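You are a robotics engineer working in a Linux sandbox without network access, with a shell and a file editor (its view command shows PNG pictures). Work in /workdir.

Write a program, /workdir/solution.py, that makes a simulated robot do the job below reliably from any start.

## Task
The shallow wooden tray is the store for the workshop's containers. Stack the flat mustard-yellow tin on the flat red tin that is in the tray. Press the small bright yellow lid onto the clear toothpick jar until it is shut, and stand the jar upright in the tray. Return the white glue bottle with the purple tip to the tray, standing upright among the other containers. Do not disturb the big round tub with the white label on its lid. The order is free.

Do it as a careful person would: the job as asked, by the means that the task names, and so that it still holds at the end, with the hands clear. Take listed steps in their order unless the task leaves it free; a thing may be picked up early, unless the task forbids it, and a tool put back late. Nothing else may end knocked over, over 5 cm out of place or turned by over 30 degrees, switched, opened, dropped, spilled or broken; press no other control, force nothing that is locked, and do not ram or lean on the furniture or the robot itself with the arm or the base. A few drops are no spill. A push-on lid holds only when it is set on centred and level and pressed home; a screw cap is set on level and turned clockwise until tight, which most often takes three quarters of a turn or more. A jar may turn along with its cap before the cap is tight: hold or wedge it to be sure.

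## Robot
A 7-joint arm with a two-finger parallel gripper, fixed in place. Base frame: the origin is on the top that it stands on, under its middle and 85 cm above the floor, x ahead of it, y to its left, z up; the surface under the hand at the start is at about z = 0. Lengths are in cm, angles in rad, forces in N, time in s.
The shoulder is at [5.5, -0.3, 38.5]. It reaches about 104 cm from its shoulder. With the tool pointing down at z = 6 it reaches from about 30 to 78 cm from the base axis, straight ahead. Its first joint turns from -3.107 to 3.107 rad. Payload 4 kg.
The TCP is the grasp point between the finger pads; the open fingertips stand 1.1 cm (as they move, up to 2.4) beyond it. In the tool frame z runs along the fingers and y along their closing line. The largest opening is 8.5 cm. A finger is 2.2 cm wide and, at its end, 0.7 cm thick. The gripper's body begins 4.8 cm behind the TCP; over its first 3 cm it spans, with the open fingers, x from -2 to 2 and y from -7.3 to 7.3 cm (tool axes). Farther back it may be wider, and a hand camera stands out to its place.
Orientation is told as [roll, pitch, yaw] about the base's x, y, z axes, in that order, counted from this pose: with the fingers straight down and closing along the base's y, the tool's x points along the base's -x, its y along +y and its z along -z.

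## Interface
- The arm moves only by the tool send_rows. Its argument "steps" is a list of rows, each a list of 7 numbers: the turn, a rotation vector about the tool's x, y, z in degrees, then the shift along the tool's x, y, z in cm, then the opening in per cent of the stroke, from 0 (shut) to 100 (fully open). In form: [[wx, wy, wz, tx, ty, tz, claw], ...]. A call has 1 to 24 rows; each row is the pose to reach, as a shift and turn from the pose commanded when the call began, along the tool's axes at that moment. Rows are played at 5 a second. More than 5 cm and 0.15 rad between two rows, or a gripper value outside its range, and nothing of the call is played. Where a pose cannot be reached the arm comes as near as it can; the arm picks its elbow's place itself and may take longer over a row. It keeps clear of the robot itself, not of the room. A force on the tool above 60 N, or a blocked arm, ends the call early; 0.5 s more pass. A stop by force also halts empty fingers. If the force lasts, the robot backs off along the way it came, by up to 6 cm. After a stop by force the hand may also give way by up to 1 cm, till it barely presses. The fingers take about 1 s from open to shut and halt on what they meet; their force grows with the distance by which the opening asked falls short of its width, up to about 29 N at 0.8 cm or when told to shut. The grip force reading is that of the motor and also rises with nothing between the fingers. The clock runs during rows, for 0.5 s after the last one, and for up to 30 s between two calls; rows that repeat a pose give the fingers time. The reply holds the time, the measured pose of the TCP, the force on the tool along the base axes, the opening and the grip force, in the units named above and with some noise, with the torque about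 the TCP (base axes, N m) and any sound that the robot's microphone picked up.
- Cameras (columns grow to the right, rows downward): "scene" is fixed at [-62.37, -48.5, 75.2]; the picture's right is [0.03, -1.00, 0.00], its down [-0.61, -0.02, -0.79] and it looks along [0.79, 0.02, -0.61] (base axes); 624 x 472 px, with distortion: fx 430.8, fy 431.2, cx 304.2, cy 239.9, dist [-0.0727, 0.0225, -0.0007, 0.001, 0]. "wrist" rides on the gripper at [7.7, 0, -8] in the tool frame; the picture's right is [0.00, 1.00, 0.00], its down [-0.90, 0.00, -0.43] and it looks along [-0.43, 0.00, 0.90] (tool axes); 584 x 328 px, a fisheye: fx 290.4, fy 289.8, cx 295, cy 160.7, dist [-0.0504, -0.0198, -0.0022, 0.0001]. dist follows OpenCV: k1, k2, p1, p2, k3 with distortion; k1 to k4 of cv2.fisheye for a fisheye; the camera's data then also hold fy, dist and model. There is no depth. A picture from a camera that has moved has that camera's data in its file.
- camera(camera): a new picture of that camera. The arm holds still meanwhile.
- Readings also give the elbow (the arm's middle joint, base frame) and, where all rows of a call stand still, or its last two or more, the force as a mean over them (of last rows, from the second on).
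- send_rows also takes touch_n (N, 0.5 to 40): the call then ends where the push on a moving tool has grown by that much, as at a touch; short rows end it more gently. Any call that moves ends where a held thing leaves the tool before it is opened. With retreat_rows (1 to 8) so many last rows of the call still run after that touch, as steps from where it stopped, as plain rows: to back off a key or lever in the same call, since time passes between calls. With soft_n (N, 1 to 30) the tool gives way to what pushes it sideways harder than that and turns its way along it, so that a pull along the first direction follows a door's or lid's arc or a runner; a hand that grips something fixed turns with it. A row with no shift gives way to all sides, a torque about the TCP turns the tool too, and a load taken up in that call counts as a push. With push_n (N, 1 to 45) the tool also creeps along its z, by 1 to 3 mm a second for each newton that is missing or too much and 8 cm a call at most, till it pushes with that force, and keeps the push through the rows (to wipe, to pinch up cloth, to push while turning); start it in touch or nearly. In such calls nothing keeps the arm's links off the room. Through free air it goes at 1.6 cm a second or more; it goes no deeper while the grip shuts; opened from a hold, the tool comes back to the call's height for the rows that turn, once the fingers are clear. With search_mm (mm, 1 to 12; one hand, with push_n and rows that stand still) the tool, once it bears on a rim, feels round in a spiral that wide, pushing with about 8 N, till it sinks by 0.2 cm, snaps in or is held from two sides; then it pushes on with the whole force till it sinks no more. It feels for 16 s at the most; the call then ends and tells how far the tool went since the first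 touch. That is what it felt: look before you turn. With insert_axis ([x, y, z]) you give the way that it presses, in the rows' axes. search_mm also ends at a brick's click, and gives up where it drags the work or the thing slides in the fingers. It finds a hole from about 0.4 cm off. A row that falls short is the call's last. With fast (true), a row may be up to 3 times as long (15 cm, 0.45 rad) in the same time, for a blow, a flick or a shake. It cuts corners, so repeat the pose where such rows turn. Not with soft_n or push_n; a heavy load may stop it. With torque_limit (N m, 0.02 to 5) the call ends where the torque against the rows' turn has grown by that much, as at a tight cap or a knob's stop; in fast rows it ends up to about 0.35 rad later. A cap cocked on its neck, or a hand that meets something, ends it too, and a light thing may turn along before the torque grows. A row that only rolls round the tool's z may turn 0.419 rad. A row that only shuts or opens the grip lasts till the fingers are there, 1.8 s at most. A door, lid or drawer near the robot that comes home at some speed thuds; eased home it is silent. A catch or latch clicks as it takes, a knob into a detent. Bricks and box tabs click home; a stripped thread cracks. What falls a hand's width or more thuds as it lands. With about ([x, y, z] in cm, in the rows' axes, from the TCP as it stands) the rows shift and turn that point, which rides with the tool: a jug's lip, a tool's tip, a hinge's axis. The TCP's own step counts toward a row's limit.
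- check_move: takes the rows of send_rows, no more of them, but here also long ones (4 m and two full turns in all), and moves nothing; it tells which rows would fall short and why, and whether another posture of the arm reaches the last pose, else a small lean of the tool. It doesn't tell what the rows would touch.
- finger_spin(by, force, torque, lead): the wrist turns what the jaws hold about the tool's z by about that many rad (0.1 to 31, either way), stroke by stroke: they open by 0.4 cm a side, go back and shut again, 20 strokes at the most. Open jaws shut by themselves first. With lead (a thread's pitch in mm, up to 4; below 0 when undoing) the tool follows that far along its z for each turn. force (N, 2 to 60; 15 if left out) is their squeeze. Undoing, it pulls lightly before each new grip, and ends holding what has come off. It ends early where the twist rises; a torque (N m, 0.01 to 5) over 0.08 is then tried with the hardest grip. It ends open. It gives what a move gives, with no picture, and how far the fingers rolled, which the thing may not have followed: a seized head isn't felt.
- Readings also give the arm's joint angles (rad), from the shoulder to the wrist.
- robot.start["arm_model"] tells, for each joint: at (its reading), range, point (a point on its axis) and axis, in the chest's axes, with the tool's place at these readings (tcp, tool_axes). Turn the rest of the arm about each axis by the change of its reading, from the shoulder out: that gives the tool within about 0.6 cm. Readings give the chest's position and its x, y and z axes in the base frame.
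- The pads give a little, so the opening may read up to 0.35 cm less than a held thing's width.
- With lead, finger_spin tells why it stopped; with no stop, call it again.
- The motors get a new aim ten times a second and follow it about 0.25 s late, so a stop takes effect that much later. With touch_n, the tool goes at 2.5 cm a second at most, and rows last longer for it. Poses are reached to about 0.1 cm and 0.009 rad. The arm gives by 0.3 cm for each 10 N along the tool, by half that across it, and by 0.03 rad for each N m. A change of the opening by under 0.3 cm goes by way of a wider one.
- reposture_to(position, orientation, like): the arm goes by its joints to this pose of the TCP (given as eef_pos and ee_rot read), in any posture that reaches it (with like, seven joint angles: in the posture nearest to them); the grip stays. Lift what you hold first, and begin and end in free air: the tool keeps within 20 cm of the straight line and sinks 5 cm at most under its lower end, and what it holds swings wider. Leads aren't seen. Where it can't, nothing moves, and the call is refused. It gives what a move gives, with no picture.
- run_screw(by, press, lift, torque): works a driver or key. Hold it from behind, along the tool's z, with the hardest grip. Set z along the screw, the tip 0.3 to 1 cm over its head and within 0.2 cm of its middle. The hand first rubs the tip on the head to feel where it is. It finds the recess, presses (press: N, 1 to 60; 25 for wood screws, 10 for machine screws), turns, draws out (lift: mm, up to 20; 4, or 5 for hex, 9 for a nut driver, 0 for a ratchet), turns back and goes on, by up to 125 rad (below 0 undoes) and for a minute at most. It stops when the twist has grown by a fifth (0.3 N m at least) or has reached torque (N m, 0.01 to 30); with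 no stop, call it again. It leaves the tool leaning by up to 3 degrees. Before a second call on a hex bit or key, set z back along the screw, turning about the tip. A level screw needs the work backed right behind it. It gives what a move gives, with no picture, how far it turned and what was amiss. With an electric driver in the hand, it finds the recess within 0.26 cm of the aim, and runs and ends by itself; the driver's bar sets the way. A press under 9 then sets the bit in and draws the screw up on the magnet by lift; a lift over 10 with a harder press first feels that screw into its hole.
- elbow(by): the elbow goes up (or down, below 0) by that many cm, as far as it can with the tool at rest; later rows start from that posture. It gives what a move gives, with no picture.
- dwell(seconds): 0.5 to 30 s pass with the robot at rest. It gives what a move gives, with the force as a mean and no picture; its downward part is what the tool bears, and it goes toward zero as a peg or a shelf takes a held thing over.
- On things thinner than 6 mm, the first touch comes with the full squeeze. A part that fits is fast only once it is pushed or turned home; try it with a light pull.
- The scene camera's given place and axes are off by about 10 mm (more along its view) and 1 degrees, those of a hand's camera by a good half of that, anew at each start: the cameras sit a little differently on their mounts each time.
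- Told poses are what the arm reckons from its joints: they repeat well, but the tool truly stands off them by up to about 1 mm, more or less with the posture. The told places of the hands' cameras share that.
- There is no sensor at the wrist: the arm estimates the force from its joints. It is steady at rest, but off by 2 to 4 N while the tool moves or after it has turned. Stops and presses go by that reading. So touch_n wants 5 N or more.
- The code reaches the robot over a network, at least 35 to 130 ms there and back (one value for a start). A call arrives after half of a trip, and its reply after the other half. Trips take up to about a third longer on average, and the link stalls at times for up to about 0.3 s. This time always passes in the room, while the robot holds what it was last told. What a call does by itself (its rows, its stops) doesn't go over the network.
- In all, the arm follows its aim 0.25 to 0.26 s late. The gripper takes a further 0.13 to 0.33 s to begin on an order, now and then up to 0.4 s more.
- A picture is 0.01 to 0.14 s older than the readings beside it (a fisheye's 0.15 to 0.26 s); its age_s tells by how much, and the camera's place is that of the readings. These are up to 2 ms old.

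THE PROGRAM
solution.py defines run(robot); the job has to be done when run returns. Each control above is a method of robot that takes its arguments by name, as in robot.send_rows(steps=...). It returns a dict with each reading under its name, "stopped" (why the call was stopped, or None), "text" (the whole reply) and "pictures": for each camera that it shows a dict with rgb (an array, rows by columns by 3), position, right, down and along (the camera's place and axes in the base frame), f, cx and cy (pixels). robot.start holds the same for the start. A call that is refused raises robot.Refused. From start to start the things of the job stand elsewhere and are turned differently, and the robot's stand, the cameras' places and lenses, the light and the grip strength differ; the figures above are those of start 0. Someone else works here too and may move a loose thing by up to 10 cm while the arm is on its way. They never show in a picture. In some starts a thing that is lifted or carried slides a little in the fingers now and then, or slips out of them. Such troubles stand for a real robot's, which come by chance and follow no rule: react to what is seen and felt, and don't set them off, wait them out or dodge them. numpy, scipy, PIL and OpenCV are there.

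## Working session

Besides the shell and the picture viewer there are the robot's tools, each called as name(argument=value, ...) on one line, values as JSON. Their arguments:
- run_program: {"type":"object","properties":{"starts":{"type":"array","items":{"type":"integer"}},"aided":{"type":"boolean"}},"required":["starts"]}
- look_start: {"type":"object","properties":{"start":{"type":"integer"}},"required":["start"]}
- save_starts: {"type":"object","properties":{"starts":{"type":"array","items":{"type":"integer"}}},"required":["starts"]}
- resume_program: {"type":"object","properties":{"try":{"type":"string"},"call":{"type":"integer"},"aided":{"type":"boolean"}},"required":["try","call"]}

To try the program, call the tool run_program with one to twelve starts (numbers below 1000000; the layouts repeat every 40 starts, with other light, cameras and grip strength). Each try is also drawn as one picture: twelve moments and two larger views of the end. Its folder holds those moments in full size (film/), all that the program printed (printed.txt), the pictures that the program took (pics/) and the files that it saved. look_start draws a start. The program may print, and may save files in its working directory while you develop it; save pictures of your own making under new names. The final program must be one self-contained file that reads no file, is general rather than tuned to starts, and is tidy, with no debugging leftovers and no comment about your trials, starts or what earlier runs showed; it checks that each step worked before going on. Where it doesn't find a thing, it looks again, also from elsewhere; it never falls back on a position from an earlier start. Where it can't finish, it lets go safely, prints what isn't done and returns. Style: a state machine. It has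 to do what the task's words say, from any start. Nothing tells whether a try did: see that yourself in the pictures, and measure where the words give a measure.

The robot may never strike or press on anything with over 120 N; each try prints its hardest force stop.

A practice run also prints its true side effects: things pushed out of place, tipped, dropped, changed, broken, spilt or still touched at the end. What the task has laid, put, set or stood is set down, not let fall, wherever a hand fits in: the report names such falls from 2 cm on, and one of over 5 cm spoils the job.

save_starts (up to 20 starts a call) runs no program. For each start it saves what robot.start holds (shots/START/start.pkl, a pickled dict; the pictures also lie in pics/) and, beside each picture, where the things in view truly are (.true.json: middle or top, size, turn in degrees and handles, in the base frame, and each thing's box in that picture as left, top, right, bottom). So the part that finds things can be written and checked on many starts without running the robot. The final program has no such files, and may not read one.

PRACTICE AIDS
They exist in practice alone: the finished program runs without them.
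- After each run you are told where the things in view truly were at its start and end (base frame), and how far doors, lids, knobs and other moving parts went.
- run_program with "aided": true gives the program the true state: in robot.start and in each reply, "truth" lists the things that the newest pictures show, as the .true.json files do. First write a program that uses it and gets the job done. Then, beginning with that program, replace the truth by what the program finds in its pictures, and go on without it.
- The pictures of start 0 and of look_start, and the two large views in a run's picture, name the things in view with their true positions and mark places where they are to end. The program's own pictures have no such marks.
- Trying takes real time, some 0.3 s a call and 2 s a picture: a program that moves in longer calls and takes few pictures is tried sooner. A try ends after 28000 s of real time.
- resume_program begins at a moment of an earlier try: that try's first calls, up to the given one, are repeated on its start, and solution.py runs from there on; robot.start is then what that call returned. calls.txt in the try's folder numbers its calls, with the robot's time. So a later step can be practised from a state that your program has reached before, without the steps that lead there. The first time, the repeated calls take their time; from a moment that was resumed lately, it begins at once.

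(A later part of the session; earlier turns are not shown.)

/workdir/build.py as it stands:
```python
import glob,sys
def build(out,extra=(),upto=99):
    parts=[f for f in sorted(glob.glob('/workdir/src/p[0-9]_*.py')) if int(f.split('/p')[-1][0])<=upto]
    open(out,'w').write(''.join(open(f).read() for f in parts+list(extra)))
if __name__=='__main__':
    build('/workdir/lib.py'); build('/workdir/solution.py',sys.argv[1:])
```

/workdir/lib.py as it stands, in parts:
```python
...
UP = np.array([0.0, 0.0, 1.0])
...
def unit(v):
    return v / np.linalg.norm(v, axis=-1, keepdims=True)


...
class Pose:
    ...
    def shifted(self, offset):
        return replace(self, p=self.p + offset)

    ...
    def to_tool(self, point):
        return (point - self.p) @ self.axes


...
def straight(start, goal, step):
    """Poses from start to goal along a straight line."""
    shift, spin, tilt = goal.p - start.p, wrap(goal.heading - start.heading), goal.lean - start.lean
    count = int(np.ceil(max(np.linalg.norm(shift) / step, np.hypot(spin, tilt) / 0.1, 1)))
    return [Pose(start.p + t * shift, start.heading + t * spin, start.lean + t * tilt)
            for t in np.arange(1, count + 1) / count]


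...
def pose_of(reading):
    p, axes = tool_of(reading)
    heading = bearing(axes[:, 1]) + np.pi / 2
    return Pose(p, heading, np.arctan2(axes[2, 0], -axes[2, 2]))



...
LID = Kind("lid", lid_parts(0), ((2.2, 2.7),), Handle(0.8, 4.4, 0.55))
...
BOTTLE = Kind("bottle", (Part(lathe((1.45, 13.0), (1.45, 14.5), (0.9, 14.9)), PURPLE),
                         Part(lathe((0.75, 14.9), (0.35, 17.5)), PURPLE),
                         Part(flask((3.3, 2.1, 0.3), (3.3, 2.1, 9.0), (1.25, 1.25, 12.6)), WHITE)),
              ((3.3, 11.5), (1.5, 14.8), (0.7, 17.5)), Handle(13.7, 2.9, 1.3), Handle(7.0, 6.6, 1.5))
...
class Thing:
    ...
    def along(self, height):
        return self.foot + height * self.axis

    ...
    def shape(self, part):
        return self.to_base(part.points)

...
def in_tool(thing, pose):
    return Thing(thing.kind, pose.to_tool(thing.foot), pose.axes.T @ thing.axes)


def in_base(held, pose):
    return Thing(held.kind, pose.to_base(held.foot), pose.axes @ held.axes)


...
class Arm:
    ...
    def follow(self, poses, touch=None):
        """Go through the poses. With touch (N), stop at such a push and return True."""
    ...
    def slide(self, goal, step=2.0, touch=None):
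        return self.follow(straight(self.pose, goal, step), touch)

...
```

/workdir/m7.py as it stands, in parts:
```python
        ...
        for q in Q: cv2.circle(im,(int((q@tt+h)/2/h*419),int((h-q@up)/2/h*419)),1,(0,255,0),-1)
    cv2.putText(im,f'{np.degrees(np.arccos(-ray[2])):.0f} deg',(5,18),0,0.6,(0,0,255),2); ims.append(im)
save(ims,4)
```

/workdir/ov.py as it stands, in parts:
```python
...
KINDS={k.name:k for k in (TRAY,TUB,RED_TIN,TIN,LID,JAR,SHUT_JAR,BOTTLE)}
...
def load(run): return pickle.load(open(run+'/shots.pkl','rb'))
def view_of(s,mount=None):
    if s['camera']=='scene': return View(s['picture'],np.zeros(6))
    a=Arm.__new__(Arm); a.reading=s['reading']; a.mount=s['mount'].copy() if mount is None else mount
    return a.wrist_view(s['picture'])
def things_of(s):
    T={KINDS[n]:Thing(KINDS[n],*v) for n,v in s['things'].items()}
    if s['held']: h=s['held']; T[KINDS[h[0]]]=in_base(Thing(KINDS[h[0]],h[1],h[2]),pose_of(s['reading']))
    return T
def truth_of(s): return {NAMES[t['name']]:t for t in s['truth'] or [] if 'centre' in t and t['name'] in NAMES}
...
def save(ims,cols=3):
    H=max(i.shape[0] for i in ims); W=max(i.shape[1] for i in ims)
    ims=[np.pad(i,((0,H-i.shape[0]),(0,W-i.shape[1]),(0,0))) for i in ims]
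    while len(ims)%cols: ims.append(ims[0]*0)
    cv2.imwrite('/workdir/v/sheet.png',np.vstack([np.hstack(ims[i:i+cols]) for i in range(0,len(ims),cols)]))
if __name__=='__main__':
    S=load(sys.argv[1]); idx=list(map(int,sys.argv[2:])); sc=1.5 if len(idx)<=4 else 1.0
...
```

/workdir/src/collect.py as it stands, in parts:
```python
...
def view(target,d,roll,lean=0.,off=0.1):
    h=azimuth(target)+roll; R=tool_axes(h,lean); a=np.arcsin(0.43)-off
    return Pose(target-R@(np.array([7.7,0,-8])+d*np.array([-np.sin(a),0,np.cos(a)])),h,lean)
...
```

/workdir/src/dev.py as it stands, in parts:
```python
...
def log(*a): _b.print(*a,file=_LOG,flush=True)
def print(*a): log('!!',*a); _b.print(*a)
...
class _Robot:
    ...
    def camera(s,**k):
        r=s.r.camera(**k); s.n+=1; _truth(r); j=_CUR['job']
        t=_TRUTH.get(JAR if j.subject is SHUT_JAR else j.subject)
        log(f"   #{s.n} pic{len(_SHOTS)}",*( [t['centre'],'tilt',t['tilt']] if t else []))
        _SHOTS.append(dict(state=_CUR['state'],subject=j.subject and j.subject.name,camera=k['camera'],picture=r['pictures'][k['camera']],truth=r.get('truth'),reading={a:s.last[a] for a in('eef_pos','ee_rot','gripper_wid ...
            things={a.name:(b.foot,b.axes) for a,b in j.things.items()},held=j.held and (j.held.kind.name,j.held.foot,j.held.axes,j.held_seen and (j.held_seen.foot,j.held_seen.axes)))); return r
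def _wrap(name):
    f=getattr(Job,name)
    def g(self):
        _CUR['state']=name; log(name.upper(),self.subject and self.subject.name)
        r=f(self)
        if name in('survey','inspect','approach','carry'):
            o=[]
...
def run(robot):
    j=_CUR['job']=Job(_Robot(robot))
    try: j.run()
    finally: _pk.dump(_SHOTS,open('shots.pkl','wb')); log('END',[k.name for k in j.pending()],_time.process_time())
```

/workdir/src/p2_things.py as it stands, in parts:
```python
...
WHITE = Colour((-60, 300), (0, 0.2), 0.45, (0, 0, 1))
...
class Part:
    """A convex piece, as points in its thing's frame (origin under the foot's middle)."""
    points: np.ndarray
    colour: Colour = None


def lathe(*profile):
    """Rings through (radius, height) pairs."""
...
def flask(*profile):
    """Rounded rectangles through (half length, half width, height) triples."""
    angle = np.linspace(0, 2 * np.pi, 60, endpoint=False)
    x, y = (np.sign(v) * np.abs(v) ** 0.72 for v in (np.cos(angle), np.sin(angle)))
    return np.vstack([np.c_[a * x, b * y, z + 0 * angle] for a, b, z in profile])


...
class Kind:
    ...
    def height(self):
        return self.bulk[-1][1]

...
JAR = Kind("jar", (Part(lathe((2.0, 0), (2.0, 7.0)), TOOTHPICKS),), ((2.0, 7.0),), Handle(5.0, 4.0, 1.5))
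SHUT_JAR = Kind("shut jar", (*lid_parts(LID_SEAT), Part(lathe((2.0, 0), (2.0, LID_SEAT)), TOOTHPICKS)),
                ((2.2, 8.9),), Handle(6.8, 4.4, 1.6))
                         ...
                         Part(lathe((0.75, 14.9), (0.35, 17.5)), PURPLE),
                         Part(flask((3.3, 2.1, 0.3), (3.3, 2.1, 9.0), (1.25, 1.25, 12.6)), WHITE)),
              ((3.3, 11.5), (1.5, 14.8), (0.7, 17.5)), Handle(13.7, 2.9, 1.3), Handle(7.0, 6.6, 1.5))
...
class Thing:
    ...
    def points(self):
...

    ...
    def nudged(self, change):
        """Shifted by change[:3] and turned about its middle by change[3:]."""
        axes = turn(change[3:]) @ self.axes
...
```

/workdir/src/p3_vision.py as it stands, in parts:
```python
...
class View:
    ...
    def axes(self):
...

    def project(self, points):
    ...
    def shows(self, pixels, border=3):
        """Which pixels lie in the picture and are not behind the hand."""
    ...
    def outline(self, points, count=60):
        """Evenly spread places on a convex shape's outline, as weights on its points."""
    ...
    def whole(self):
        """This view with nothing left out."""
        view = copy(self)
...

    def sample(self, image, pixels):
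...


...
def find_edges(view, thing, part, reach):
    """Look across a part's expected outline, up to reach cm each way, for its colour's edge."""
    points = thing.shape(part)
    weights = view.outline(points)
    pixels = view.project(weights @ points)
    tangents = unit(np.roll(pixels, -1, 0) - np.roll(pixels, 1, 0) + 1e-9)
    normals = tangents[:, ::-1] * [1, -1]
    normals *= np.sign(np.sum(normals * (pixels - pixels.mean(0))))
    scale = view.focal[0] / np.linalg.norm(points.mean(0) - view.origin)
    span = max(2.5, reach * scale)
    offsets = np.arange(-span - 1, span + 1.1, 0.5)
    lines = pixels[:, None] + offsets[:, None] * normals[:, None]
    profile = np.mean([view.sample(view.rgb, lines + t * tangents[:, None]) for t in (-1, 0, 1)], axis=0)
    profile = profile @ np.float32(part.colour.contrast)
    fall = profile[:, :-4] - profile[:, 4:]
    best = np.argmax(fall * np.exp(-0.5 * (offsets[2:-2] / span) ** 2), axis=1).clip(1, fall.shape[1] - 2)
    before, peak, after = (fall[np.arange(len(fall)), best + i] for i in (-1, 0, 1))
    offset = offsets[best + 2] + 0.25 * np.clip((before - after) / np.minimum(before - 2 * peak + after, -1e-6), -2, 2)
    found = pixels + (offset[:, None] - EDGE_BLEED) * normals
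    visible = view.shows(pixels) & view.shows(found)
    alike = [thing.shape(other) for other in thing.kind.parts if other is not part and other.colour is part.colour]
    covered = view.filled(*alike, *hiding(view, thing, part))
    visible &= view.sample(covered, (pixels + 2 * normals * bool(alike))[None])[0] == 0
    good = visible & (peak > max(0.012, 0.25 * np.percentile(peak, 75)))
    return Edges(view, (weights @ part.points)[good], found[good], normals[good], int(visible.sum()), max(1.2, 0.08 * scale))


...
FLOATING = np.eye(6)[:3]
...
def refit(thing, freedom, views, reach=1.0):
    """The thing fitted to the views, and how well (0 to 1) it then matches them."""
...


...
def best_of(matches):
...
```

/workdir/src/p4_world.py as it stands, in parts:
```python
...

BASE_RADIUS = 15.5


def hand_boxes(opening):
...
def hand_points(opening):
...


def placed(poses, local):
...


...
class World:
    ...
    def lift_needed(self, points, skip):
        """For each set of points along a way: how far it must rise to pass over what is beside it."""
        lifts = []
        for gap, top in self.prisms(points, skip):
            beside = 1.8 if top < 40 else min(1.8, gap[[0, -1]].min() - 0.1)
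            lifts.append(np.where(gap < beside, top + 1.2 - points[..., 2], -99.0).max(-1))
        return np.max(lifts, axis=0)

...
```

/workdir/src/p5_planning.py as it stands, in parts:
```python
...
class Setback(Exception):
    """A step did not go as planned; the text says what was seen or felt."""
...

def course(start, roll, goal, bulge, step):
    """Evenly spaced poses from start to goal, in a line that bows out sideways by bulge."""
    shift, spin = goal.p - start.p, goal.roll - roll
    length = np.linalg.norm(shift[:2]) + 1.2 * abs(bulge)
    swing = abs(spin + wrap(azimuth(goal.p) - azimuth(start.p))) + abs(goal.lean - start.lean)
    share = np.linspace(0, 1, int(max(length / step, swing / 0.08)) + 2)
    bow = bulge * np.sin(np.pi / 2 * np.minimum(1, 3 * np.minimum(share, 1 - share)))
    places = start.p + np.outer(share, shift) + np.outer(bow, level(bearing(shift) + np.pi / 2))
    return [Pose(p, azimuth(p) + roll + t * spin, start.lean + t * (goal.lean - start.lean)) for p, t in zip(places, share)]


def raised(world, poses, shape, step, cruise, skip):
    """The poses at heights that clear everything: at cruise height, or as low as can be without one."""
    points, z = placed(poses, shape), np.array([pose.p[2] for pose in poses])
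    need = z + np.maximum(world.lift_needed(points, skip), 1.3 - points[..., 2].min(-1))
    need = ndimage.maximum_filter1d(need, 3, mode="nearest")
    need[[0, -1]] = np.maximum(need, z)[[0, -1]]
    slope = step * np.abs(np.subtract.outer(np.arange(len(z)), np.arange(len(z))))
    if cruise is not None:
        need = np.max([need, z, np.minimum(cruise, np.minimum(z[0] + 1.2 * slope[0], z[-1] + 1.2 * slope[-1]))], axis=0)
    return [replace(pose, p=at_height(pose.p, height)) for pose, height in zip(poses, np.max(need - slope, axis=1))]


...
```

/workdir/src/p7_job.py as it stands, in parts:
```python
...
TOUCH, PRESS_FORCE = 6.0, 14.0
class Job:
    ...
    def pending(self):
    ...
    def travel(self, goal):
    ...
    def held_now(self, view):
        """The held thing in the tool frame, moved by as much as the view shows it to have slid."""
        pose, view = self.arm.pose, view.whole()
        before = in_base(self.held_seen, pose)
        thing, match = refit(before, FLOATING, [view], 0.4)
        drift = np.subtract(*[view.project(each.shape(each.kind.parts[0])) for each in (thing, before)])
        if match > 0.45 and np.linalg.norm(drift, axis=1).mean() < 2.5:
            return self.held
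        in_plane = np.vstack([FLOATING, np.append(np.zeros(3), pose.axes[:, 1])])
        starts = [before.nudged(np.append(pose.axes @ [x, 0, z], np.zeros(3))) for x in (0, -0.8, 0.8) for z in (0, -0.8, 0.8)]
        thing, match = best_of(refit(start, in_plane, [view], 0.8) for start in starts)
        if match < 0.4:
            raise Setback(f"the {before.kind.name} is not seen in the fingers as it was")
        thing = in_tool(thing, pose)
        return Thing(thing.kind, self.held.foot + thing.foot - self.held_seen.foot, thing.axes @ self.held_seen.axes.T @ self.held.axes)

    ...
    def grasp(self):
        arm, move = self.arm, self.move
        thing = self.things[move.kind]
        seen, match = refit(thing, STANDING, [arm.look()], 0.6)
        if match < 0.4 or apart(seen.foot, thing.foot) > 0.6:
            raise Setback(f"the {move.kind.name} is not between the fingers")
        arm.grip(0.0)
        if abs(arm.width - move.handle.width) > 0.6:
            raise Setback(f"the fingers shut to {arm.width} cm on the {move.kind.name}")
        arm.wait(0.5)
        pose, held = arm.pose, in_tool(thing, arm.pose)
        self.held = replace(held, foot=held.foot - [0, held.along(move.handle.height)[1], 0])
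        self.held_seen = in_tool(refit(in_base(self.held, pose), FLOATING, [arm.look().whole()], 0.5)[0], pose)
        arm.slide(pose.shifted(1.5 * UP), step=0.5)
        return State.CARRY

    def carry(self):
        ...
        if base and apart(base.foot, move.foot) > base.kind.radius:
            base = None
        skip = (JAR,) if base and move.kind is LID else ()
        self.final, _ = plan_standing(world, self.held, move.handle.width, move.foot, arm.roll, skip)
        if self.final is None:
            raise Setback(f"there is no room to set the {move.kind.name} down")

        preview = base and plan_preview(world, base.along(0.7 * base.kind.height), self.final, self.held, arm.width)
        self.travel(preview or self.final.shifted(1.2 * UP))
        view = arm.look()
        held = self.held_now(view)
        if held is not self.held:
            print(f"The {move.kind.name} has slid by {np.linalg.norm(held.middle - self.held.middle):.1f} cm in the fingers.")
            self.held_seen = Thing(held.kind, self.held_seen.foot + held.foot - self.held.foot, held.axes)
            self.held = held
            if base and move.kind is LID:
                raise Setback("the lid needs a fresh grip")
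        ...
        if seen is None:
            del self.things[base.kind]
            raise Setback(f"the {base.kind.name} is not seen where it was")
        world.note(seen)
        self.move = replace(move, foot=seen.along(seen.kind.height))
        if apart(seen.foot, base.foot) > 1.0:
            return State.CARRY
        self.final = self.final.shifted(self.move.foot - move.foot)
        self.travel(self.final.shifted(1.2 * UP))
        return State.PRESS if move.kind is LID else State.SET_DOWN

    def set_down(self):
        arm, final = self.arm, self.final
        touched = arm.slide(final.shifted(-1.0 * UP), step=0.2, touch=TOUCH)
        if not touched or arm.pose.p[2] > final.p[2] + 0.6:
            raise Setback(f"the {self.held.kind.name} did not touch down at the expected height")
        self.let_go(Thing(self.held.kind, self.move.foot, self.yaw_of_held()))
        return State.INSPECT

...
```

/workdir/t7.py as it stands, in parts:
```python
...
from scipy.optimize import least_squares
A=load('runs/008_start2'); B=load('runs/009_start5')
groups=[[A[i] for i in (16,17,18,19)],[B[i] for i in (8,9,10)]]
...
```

View /workdir/v/sheet.png

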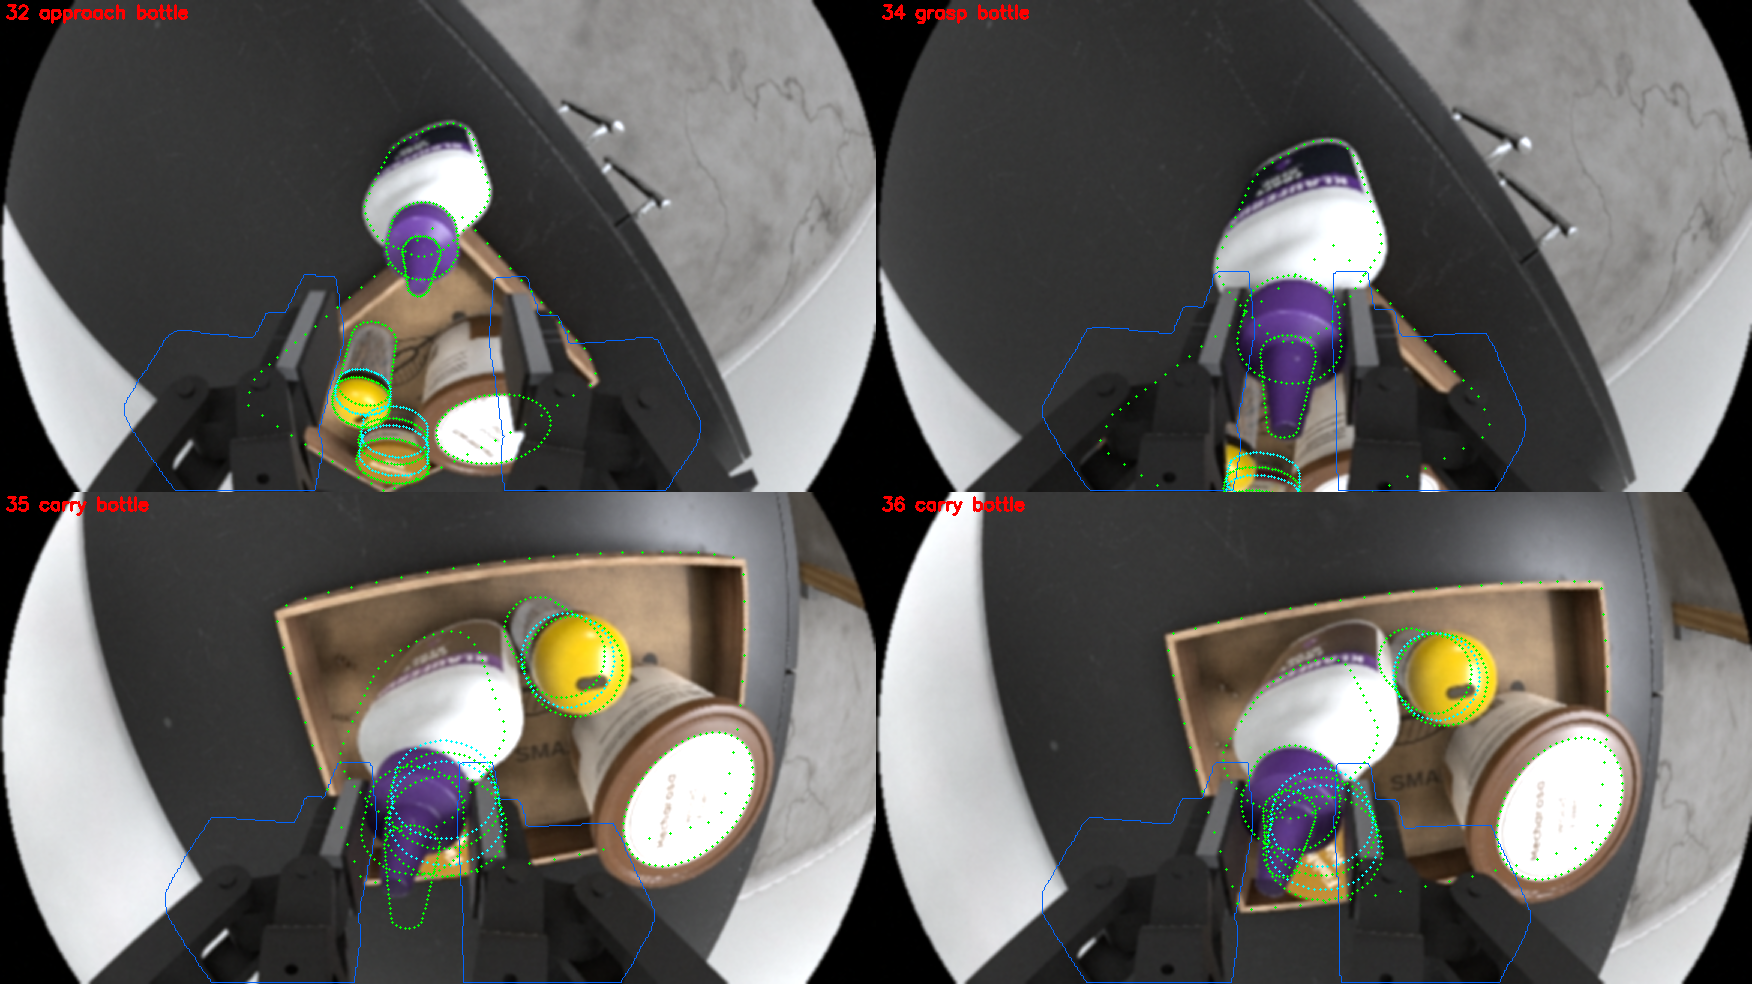

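```bash
cd /workdir && cat > m8.py <<'E'
from ov import *
import glob
ims=[]
def crop(s,k,z,h,N=330):
    v=view_of(s); t=things_of(s)[k]; c=t.along(z); ray=unit(c-v.origin); tt=unit(np.cross(ray,UP)); up=np.cross(tt,ray)
    u,w=np.meshgrid(np.linspace(-h,h,N),np.linspace(h,-h,N)); P=c+u[...,None]*tt+w[...,None]*up
    im=np.uint8(np.clip(v.sample(v.rgb,v.project(P.reshape(-1,3)).reshape(N,N,2))[:,:,::-1]*260,0,255)).copy()
    for p in k.parts:
        Q=t.shape(p); Q=v.outline(Q)@Q; r=Q-v.origin; Q=v.origin+r*((c-v.origin)@ray/(r@ray))[:,None]-c
        for q in Q: cv2.circle(im,(int((q@tt+h)/2/h*(N-1)),int((h-q@up)/2/h*(N-1))),1,(0,255,0),-1)
    cv2.putText(im,f'{np.degrees(np.arccos(-ray[2])):.0f} deg',(5,18),0,0.6,(0,0,255),2); return im
if __name__=='__main__':
    for r,idx in (('009_start5',(13,14)),('010_start2',range(2,40)),('010_start13',range(2,40))):
        S=load('runs/'+r); last=S[8]
        for i in idx:
            if i>=len(S): break
            s=S[i]
            if i<8: s=dict(s,things=last['things'],mount=last['mount'])
            if 'bottle' not in s['things']: continue
            v=view_of(s); t=things_of(s)[BOTTLE]
            if v.shows(v.project(np.array([t.foot,t.mark])),10).all() and unit(t.middle-v.origin)[2]>-0.8 and np.linalg.norm(t.middle-v.origin)<45: ims.append(crop(s,BOTTLE,9,10))
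    print(len(ims)); save(ims[:10],5)
E
python m8.py
```

```text
3
```

View /workdir/v/sheet.png

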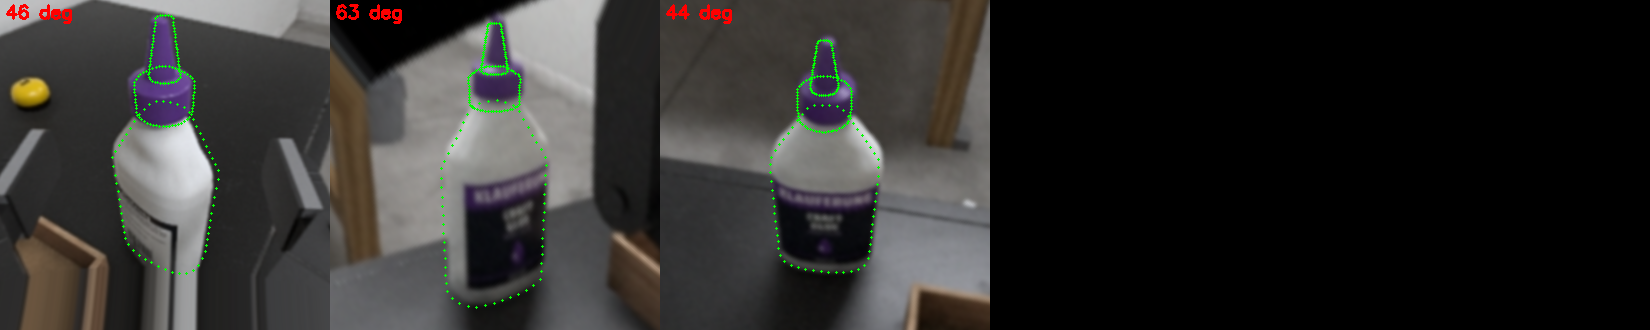

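```bash
cd /workdir && python - <<'E'
s=open('src/p2_things.py').read()
s=s.replace('''    points: np.ndarray
    colour: Colour = None

''','''    points: np.ndarray
    colour: Colour = None
    label_top: float = -1.0  # below this height a label hides the colour

''')
s=s.replace("Part(flask((3.3, 2.1, 0.3), (3.3, 2.1, 9.0), (1.25, 1.25, 12.6)), WHITE)","Part(flask((3.3, 2.1, 0.3), (3.3, 2.1, 9.3), (2.8, 1.9, 10.7), (1.3, 1.3, 12.6)), WHITE, 7.5)")
open('src/p2_things.py','w').write(s)
s=open('src/p3_vision.py').read()
s=s.replace("    visible = view.shows(pixels) & view.shows(found)\n","    visible = view.shows(pixels) & view.shows(found) & (weights @ part.points[:, 2] > part.label_top)\n")
s+='''

def swing(thing, height, axis):
    """The freedom to turn about an axis through the thing's point at this height."""
    return np.append(np.cross(axis, thing.middle - thing.along(height)), axis)


def find_slid(thing, handle, pose, view):
    """The best match for a gripped thing that may have slid and tilted between the pads."""
    x, y, z = pose.axes.T
    freedom = np.array([np.append(x, 0 * x), np.append(z, 0 * z), np.append(0.2 * y, 0 * y),
                        0.1 * swing(thing, handle.height, y), 0.02 * swing(thing, handle.height, np.cross(y, thing.axis))])
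    starts = product((0, -0.8, 0.8), (0, -0.8, 0.8), (0,), (0, -2, 2), (0,))
    return best_of(refit(thing.nudged(np.array(start) @ freedom), freedom, [view], 0.8) for start in starts)
'''
open('src/p3_vision.py','w').write(s)
E
python build.py; cat > t8.py <<'E'
from ov import *
import time
for run in sys.argv[1:]:
    S=load(run); ref=None
    for i,s in enumerate(S):
        k=KINDS.get(s['subject'])
        if s['state']=='grasp' and s['held']:
            pose=pose_of(s['reading']); t=things_of(s)[k]; v=view_of(s).whole(); seen,m0=refit(t,FLOATING,[v],0.5); ref=in_tool(seen,pose); T=truth_of(s).get(JAR if k is SHUT_JAR else k)
            ref_t=pose.to_tool(np.array(T['centre'])) if T else np.nan; print(run[5:],i,k.name,'grasp',round(m0,2),ref.foot-in_tool(t,pose).foot)
        elif s['held']:
            pose=pose_of(s['reading']); v=view_of(s).whole(); b=in_base(ref,pose); t0=time.time(); T=truth_of(s).get(JAR if k is SHUT_JAR else k)
            f,mf=refit(b,FLOATING,[v],0.4); dr=np.linalg.norm(np.subtract(*[v.project(e.shape(k.parts[0])) for e in (f,b)]),axis=1).mean()
            t,m=find_slid(b,k.handle,pose,v); h=3.5 if k is SHUT_JAR else k.height/2
            print('   ',i,f'float {mf:.2f} drift {dr:.1f} | {m:.2f}',in_tool(t,pose).along(h)-ref.along(h),f'tilt {np.degrees(t.tilt):.1f}','| true',T and (pose.to_tool(np.array(T['centre']))-ref_t,T['tilt']),f'{time.time()-t0:.1f}s')
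E
python t8.py runs/010_start{2,5,13} runs/008_start2
```

```text
010_start2 11 mustard tin grasp 1.0 [ 0.04 -0.08 -0.2 ]
    12 float 0.97 drift 3.2 | 0.97 [0.08 0.   0.1 ] tilt 1.2 | true (array([0.06, 0.05, 0.03]), 0) 0.7s
    13 float 0.97 drift 2.8 | 0.98 [0.03 0.03 0.12] tilt 1.1 | true (array([0.06, 0.05, 0.04]), 1) 0.7s
010_start2 20 lid grasp 0.87 [-0.05 -0.06 -0.12]
    21 float 0.73 drift 1.0 | 0.78 [-0.01  0.04  0.05] tilt 1.9 | true (array([ 0.01, -0.02,  0.1 ]), 0) 0.6s
010_start2 27 shut jar grasp 0.84 [-0.05 -0.09 -0.08]
    28 float 0.69 drift 3.2 | 0.83 [0.   0.03 0.04] tilt 1.2 | true (array([ 0.1 ,  0.07, -0.05]), 0) 1.1s
    29 float 0.69 drift 3.2 | 0.84 [-0.01  0.07  0.01] tilt 0.5 | true (array([0.05, 0.02, 0.  ]), 1) 1.1s
010_start2 35 bottle grasp 0.7 [ 0.27 -0.05 -0.28]
    36 float 0.68 drift 0.2 | 0.68 [ 0.04 -0.02 -0.08] tilt 0.3 | true (array([-0.03,  0.02,  0.04]), 1) 1.5s
010_start5 11 mustard tin grasp 0.95 [ 0.03  0.11 -0.16]
    12 float 0.93 drift 1.9 | 0.98 [-0.17 -0.    0.09] tilt 1.3 | true (array([-0.1 ,  0.01,  0.03]), 0) 0.8s
010_start5 19 lid grasp 0.88 [-0.06  0.04 -0.07]
    20 float 0.80 drift 0.8 | 0.80 [ 0.03 -0.03 -0.03] tilt 0.7 | true (array([ 0.07, -0.06,  0.06]), 0) 0.6s
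010_start5 26 shut jar grasp 0.84 [-0.07  0.11  0.08]
    27 float 0.85 drift 3.5 | 0.91 [-0.16 -0.11 -0.03] tilt 0.6 | true (array([-0.03,  0.01, -0.02]), 0) 1.1s
    28 float 0.77 drift 4.6 | 0.88 [-0.17 -0.18 -0.04] tilt 0.4 | true (array([ 0.05,  0.03, -0.04]), 1) 1.2s
010_start5 34 bottle grasp 0.8 [ 0.04  0.09 -0.31]
    35 float 0.60 drift 17.2 | 0.84 [-0.01  0.52  0.98] tilt 6.4 | true (array([0.29, 0.69, 1.  ]), 7) 1.5s
    36 float 0.56 drift 17.3 | 0.83 [0.54 0.57 1.12] tilt 15.6 | true (array([0.26, 0.57, 0.97]), 12) 1.6s
010_start13 11 mustard tin grasp 0.98 [ 0.14 -0.02 -0.11]
    12 float 0.93 drift 3.9 | 0.98 [ 0.05 -0.11  0.13] tilt 1.5 | true (array([ 0.03, -0.05,  0.  ]), 0) 0.7s
    13 float 0.97 drift 3.4 | 0.98 [ 0.06 -0.11  0.08] tilt 0.1 | true (array([-0.04, -0.01, -0.02]), 1) 0.7s
010_start13 20 lid grasp 0.83 [-0.08 -0.1  -0.05]
    21 float 0.75 drift 0.7 | 0.75 [ 0.01 -0.02  0.02] tilt 0.4 | true (array([-0.01,  0.02,  0.07]), 1) 0.7s
    22 float 0.75 drift 0.7 | 0.83 [-0.15  0.03  0.1 ] tilt 41.6 | true (array([-0.03, -0.04, -0.03]), 1) 0.7s
010_start13 28 shut jar grasp 0.84 [-0.13 -0.15 -0.  ]
    29 float 0.63 drift 3.6 | 0.85 [0.01 0.04 0.08] tilt 1.1 | true (array([-0.  , -0.07, -0.03]), 0) 1.1s
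    30 float 0.65 drift 1.9 | 0.81 [-0.02  0.02  0.02] tilt 0.6 | true (array([-0.09, -0.06, -0.07]), 1) 1.1s
010_start13 36 bottle grasp 0.68 [ 0.01 -0.13 -0.3 ]
    37 float 0.72 drift 2.5 | 0.83 [-0.33  0.04  0.  ] tilt 4.4 | true (array([-0.01, -0.01, -0.02]), 1) 1.6s
    38 float 0.72 drift 3.3 | 0.83 [-0.38 -0.01  0.05] tilt 3.7 | true (array([ 0.03, -0.08,  0.01]), 1) 1.6s
008_start2 11 mustard tin grasp 1.0 [ 0.03 -0.09 -0.17]
    12 float 0.97 drift 2.1 | 0.97 [ 0.04 -0.    0.08] tilt 0.9 | true (array([-0.01, -0.02, -0.01]), 0) 0.7s
    13 float 0.97 drift 2.5 | 0.97 [ 0.07 -0.01  0.07] tilt 1.7 | true (array([-0.02, -0.02, -0.03]), 1) 0.7s
008_start2 59 bottle grasp 0.74 [ 0.21 -0.05 -0.25]
    60 float 0.69 drift 0.8 | 0.69 [ 0.01  0.05 -0.05] tilt 0.3 | true (array([-0.03, -0.03,  0.02]), 0) 1.4s
```

```bash
cd /workdir && python - <<'E'
s=open('src/p4_world.py').read()
s=s.replace("BASE_RADIUS = 15.5\n","BASE_RADIUS = 15.5\nHEADROOM = 2.0  # kept over things when passing\n")
s=s.replace("top + 1.2 - points[..., 2]","top + HEADROOM - points[..., 2]")
open('src/p4_world.py','w').write(s)
s=open('src/p5_planning.py').read()
s=s.replace("1.3 - points[..., 2].min(-1))","HEADROOM - points[..., 2].min(-1))")
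s=s.replace('''def course(start''','''def overhead(world, final, held, width):
    """The pose over the final one at which the load is still above its neighbours."""
    points = placed([final], np.vstack([hand_points(width), held.points]))
    return final.shifted(max(world.lift_needed(points, (held.kind,))[0], HEADROOM) * UP)


def course(start''')
open('src/p5_planning.py','w').write(s)
s=open('src/p7_job.py').read()
s=s.replace("np.linalg.norm(drift, axis=1).mean() < 2.5:","np.linalg.norm(drift, axis=1).mean() < (2.5 if thing.kind is LID else 7.0):")
a=s.index("        in_plane = np.vstack"); b=s.index("        if match < 0.4:\n            raise Setback(f\"the {before")
s=s[:a]+"        thing, match = find_slid(before, self.move.handle, pose, view)\n"+s[b:]
s=s.replace("self.travel(preview or self.final.shifted(1.2 * UP))","self.travel(preview or overhead(world, self.final, self.held, arm.width))")
s=s.replace("        self.travel(self.final.shifted(1.2 * UP))\n","        self.travel(overhead(world, self.final, self.held, arm.width))\n")
s=s.replace("""        touched = arm.slide(final.shifted(-1.0 * UP), step=0.2, touch=TOUCH)
""","""        near = final.shifted(1.0 * UP)
        touched = arm.follow(straight(arm.pose, near, 0.5) + straight(near, final.shifted(-1.0 * UP), 0.2), TOUCH)
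""")
s=s.replace("arm.slide(pose.shifted(1.5 * UP), step=0.5)","arm.slide(pose.shifted(HEADROOM * UP), step=0.5)")
open('src/p7_job.py','w').write(s)

s=open('src/dev.py').read()
s=s.replace("""        log(f"   #{s.n} pic{len(_SHOTS)}",*( [t['centre'],'tilt',t['tilt']] if t else []))
""","""        log(f"   #{s.n} pic{len(_SHOTS)}",*( [t['centre'],'tilt',t['tilt']] if t else []))
        if t and j.held:
            c=pose_of(s.last).to_tool(np.array(t['centre']))
            if _CUR['state']=='grasp': _CUR['ref']=c
            elif 'ref' in _CUR and np.linalg.norm(c-_CUR['ref'])>0.2: log('** true slide',j.held.kind.name,c-_CUR['ref'],'tilt',t['tilt'])
        for kk,tt in _TRUTH.items():
            o=_OLD.get(kk); _OLD[kk]=tt
            if o and kk is not j.subject and not(j.subject is SHUT_JAR and kk in(JAR,LID)) and np.linalg.norm(np.subtract(o['centre'],tt['centre']))>0.25: log('** moved',kk.name,o['centre'],tt['centre'],tt['tilt'])
""").replace("_CUR={}","_CUR={}; _OLD={}")
s=s.replace("""    finally: _pk.dump(_SHOTS,open('shots.pkl','wb')); log('END',[k.name for k in j.pending()],_time.process_time())""",
"""    finally:
        _pk.dump(_SHOTS,open('shots.pkl','wb')); log('END',[k.name for k in j.pending()],round(_time.process_time()))""")
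open('src/dev.py','w').write(s)
E
cat > summ.py <<'E'
import sys,glob,re
for d in sorted(glob.glob(f'/workdir/runs/{sys.argv[1]}_*'),key=lambda d:int(d.split('start')[-1])):
    L=open(d+'/log.txt').read().splitlines(); n=0; out=[]; st=''; pr=0
    for l in L:
        m=re.match(r'\s+#(\d+)',l)
        if m: n=m.group(1)
        if re.match(r'[A-Z_]+ ',l): st=l
        if st.startswith('PRESS') and 'tch' in l and 'tchNone' not in l: pr+=1
        if l.startswith(('!!','**','END')) : out.append(f'#{n} {l[:130]}')
    print(d.split('/')[-1],f'presses {pr}',out[-1]); 
    for o in out[:-1][:int(sys.argv[2]) if len(sys.argv)>2 else 8]: print('     ',o)
E
cat > lg.sh <<'E'
#!/bin/bash
# lg.sh rundir from to
awk -v a=$2 -v b=$3 '/^   #/{n=substr($1,2)+0} n>=a && n<=b' /workdir/runs/$1/log.txt | sed 's/ q\[[^]]*\]//; s/ tchNone//; s/stopped in row \([0-9]*\): the force on the tool changed.*/touch r\1/; s/array//; s/  */ /g' | cut -c1-150
E
chmod +x lg.sh; python build.py src/dev.py
```

```text
(no output)
```

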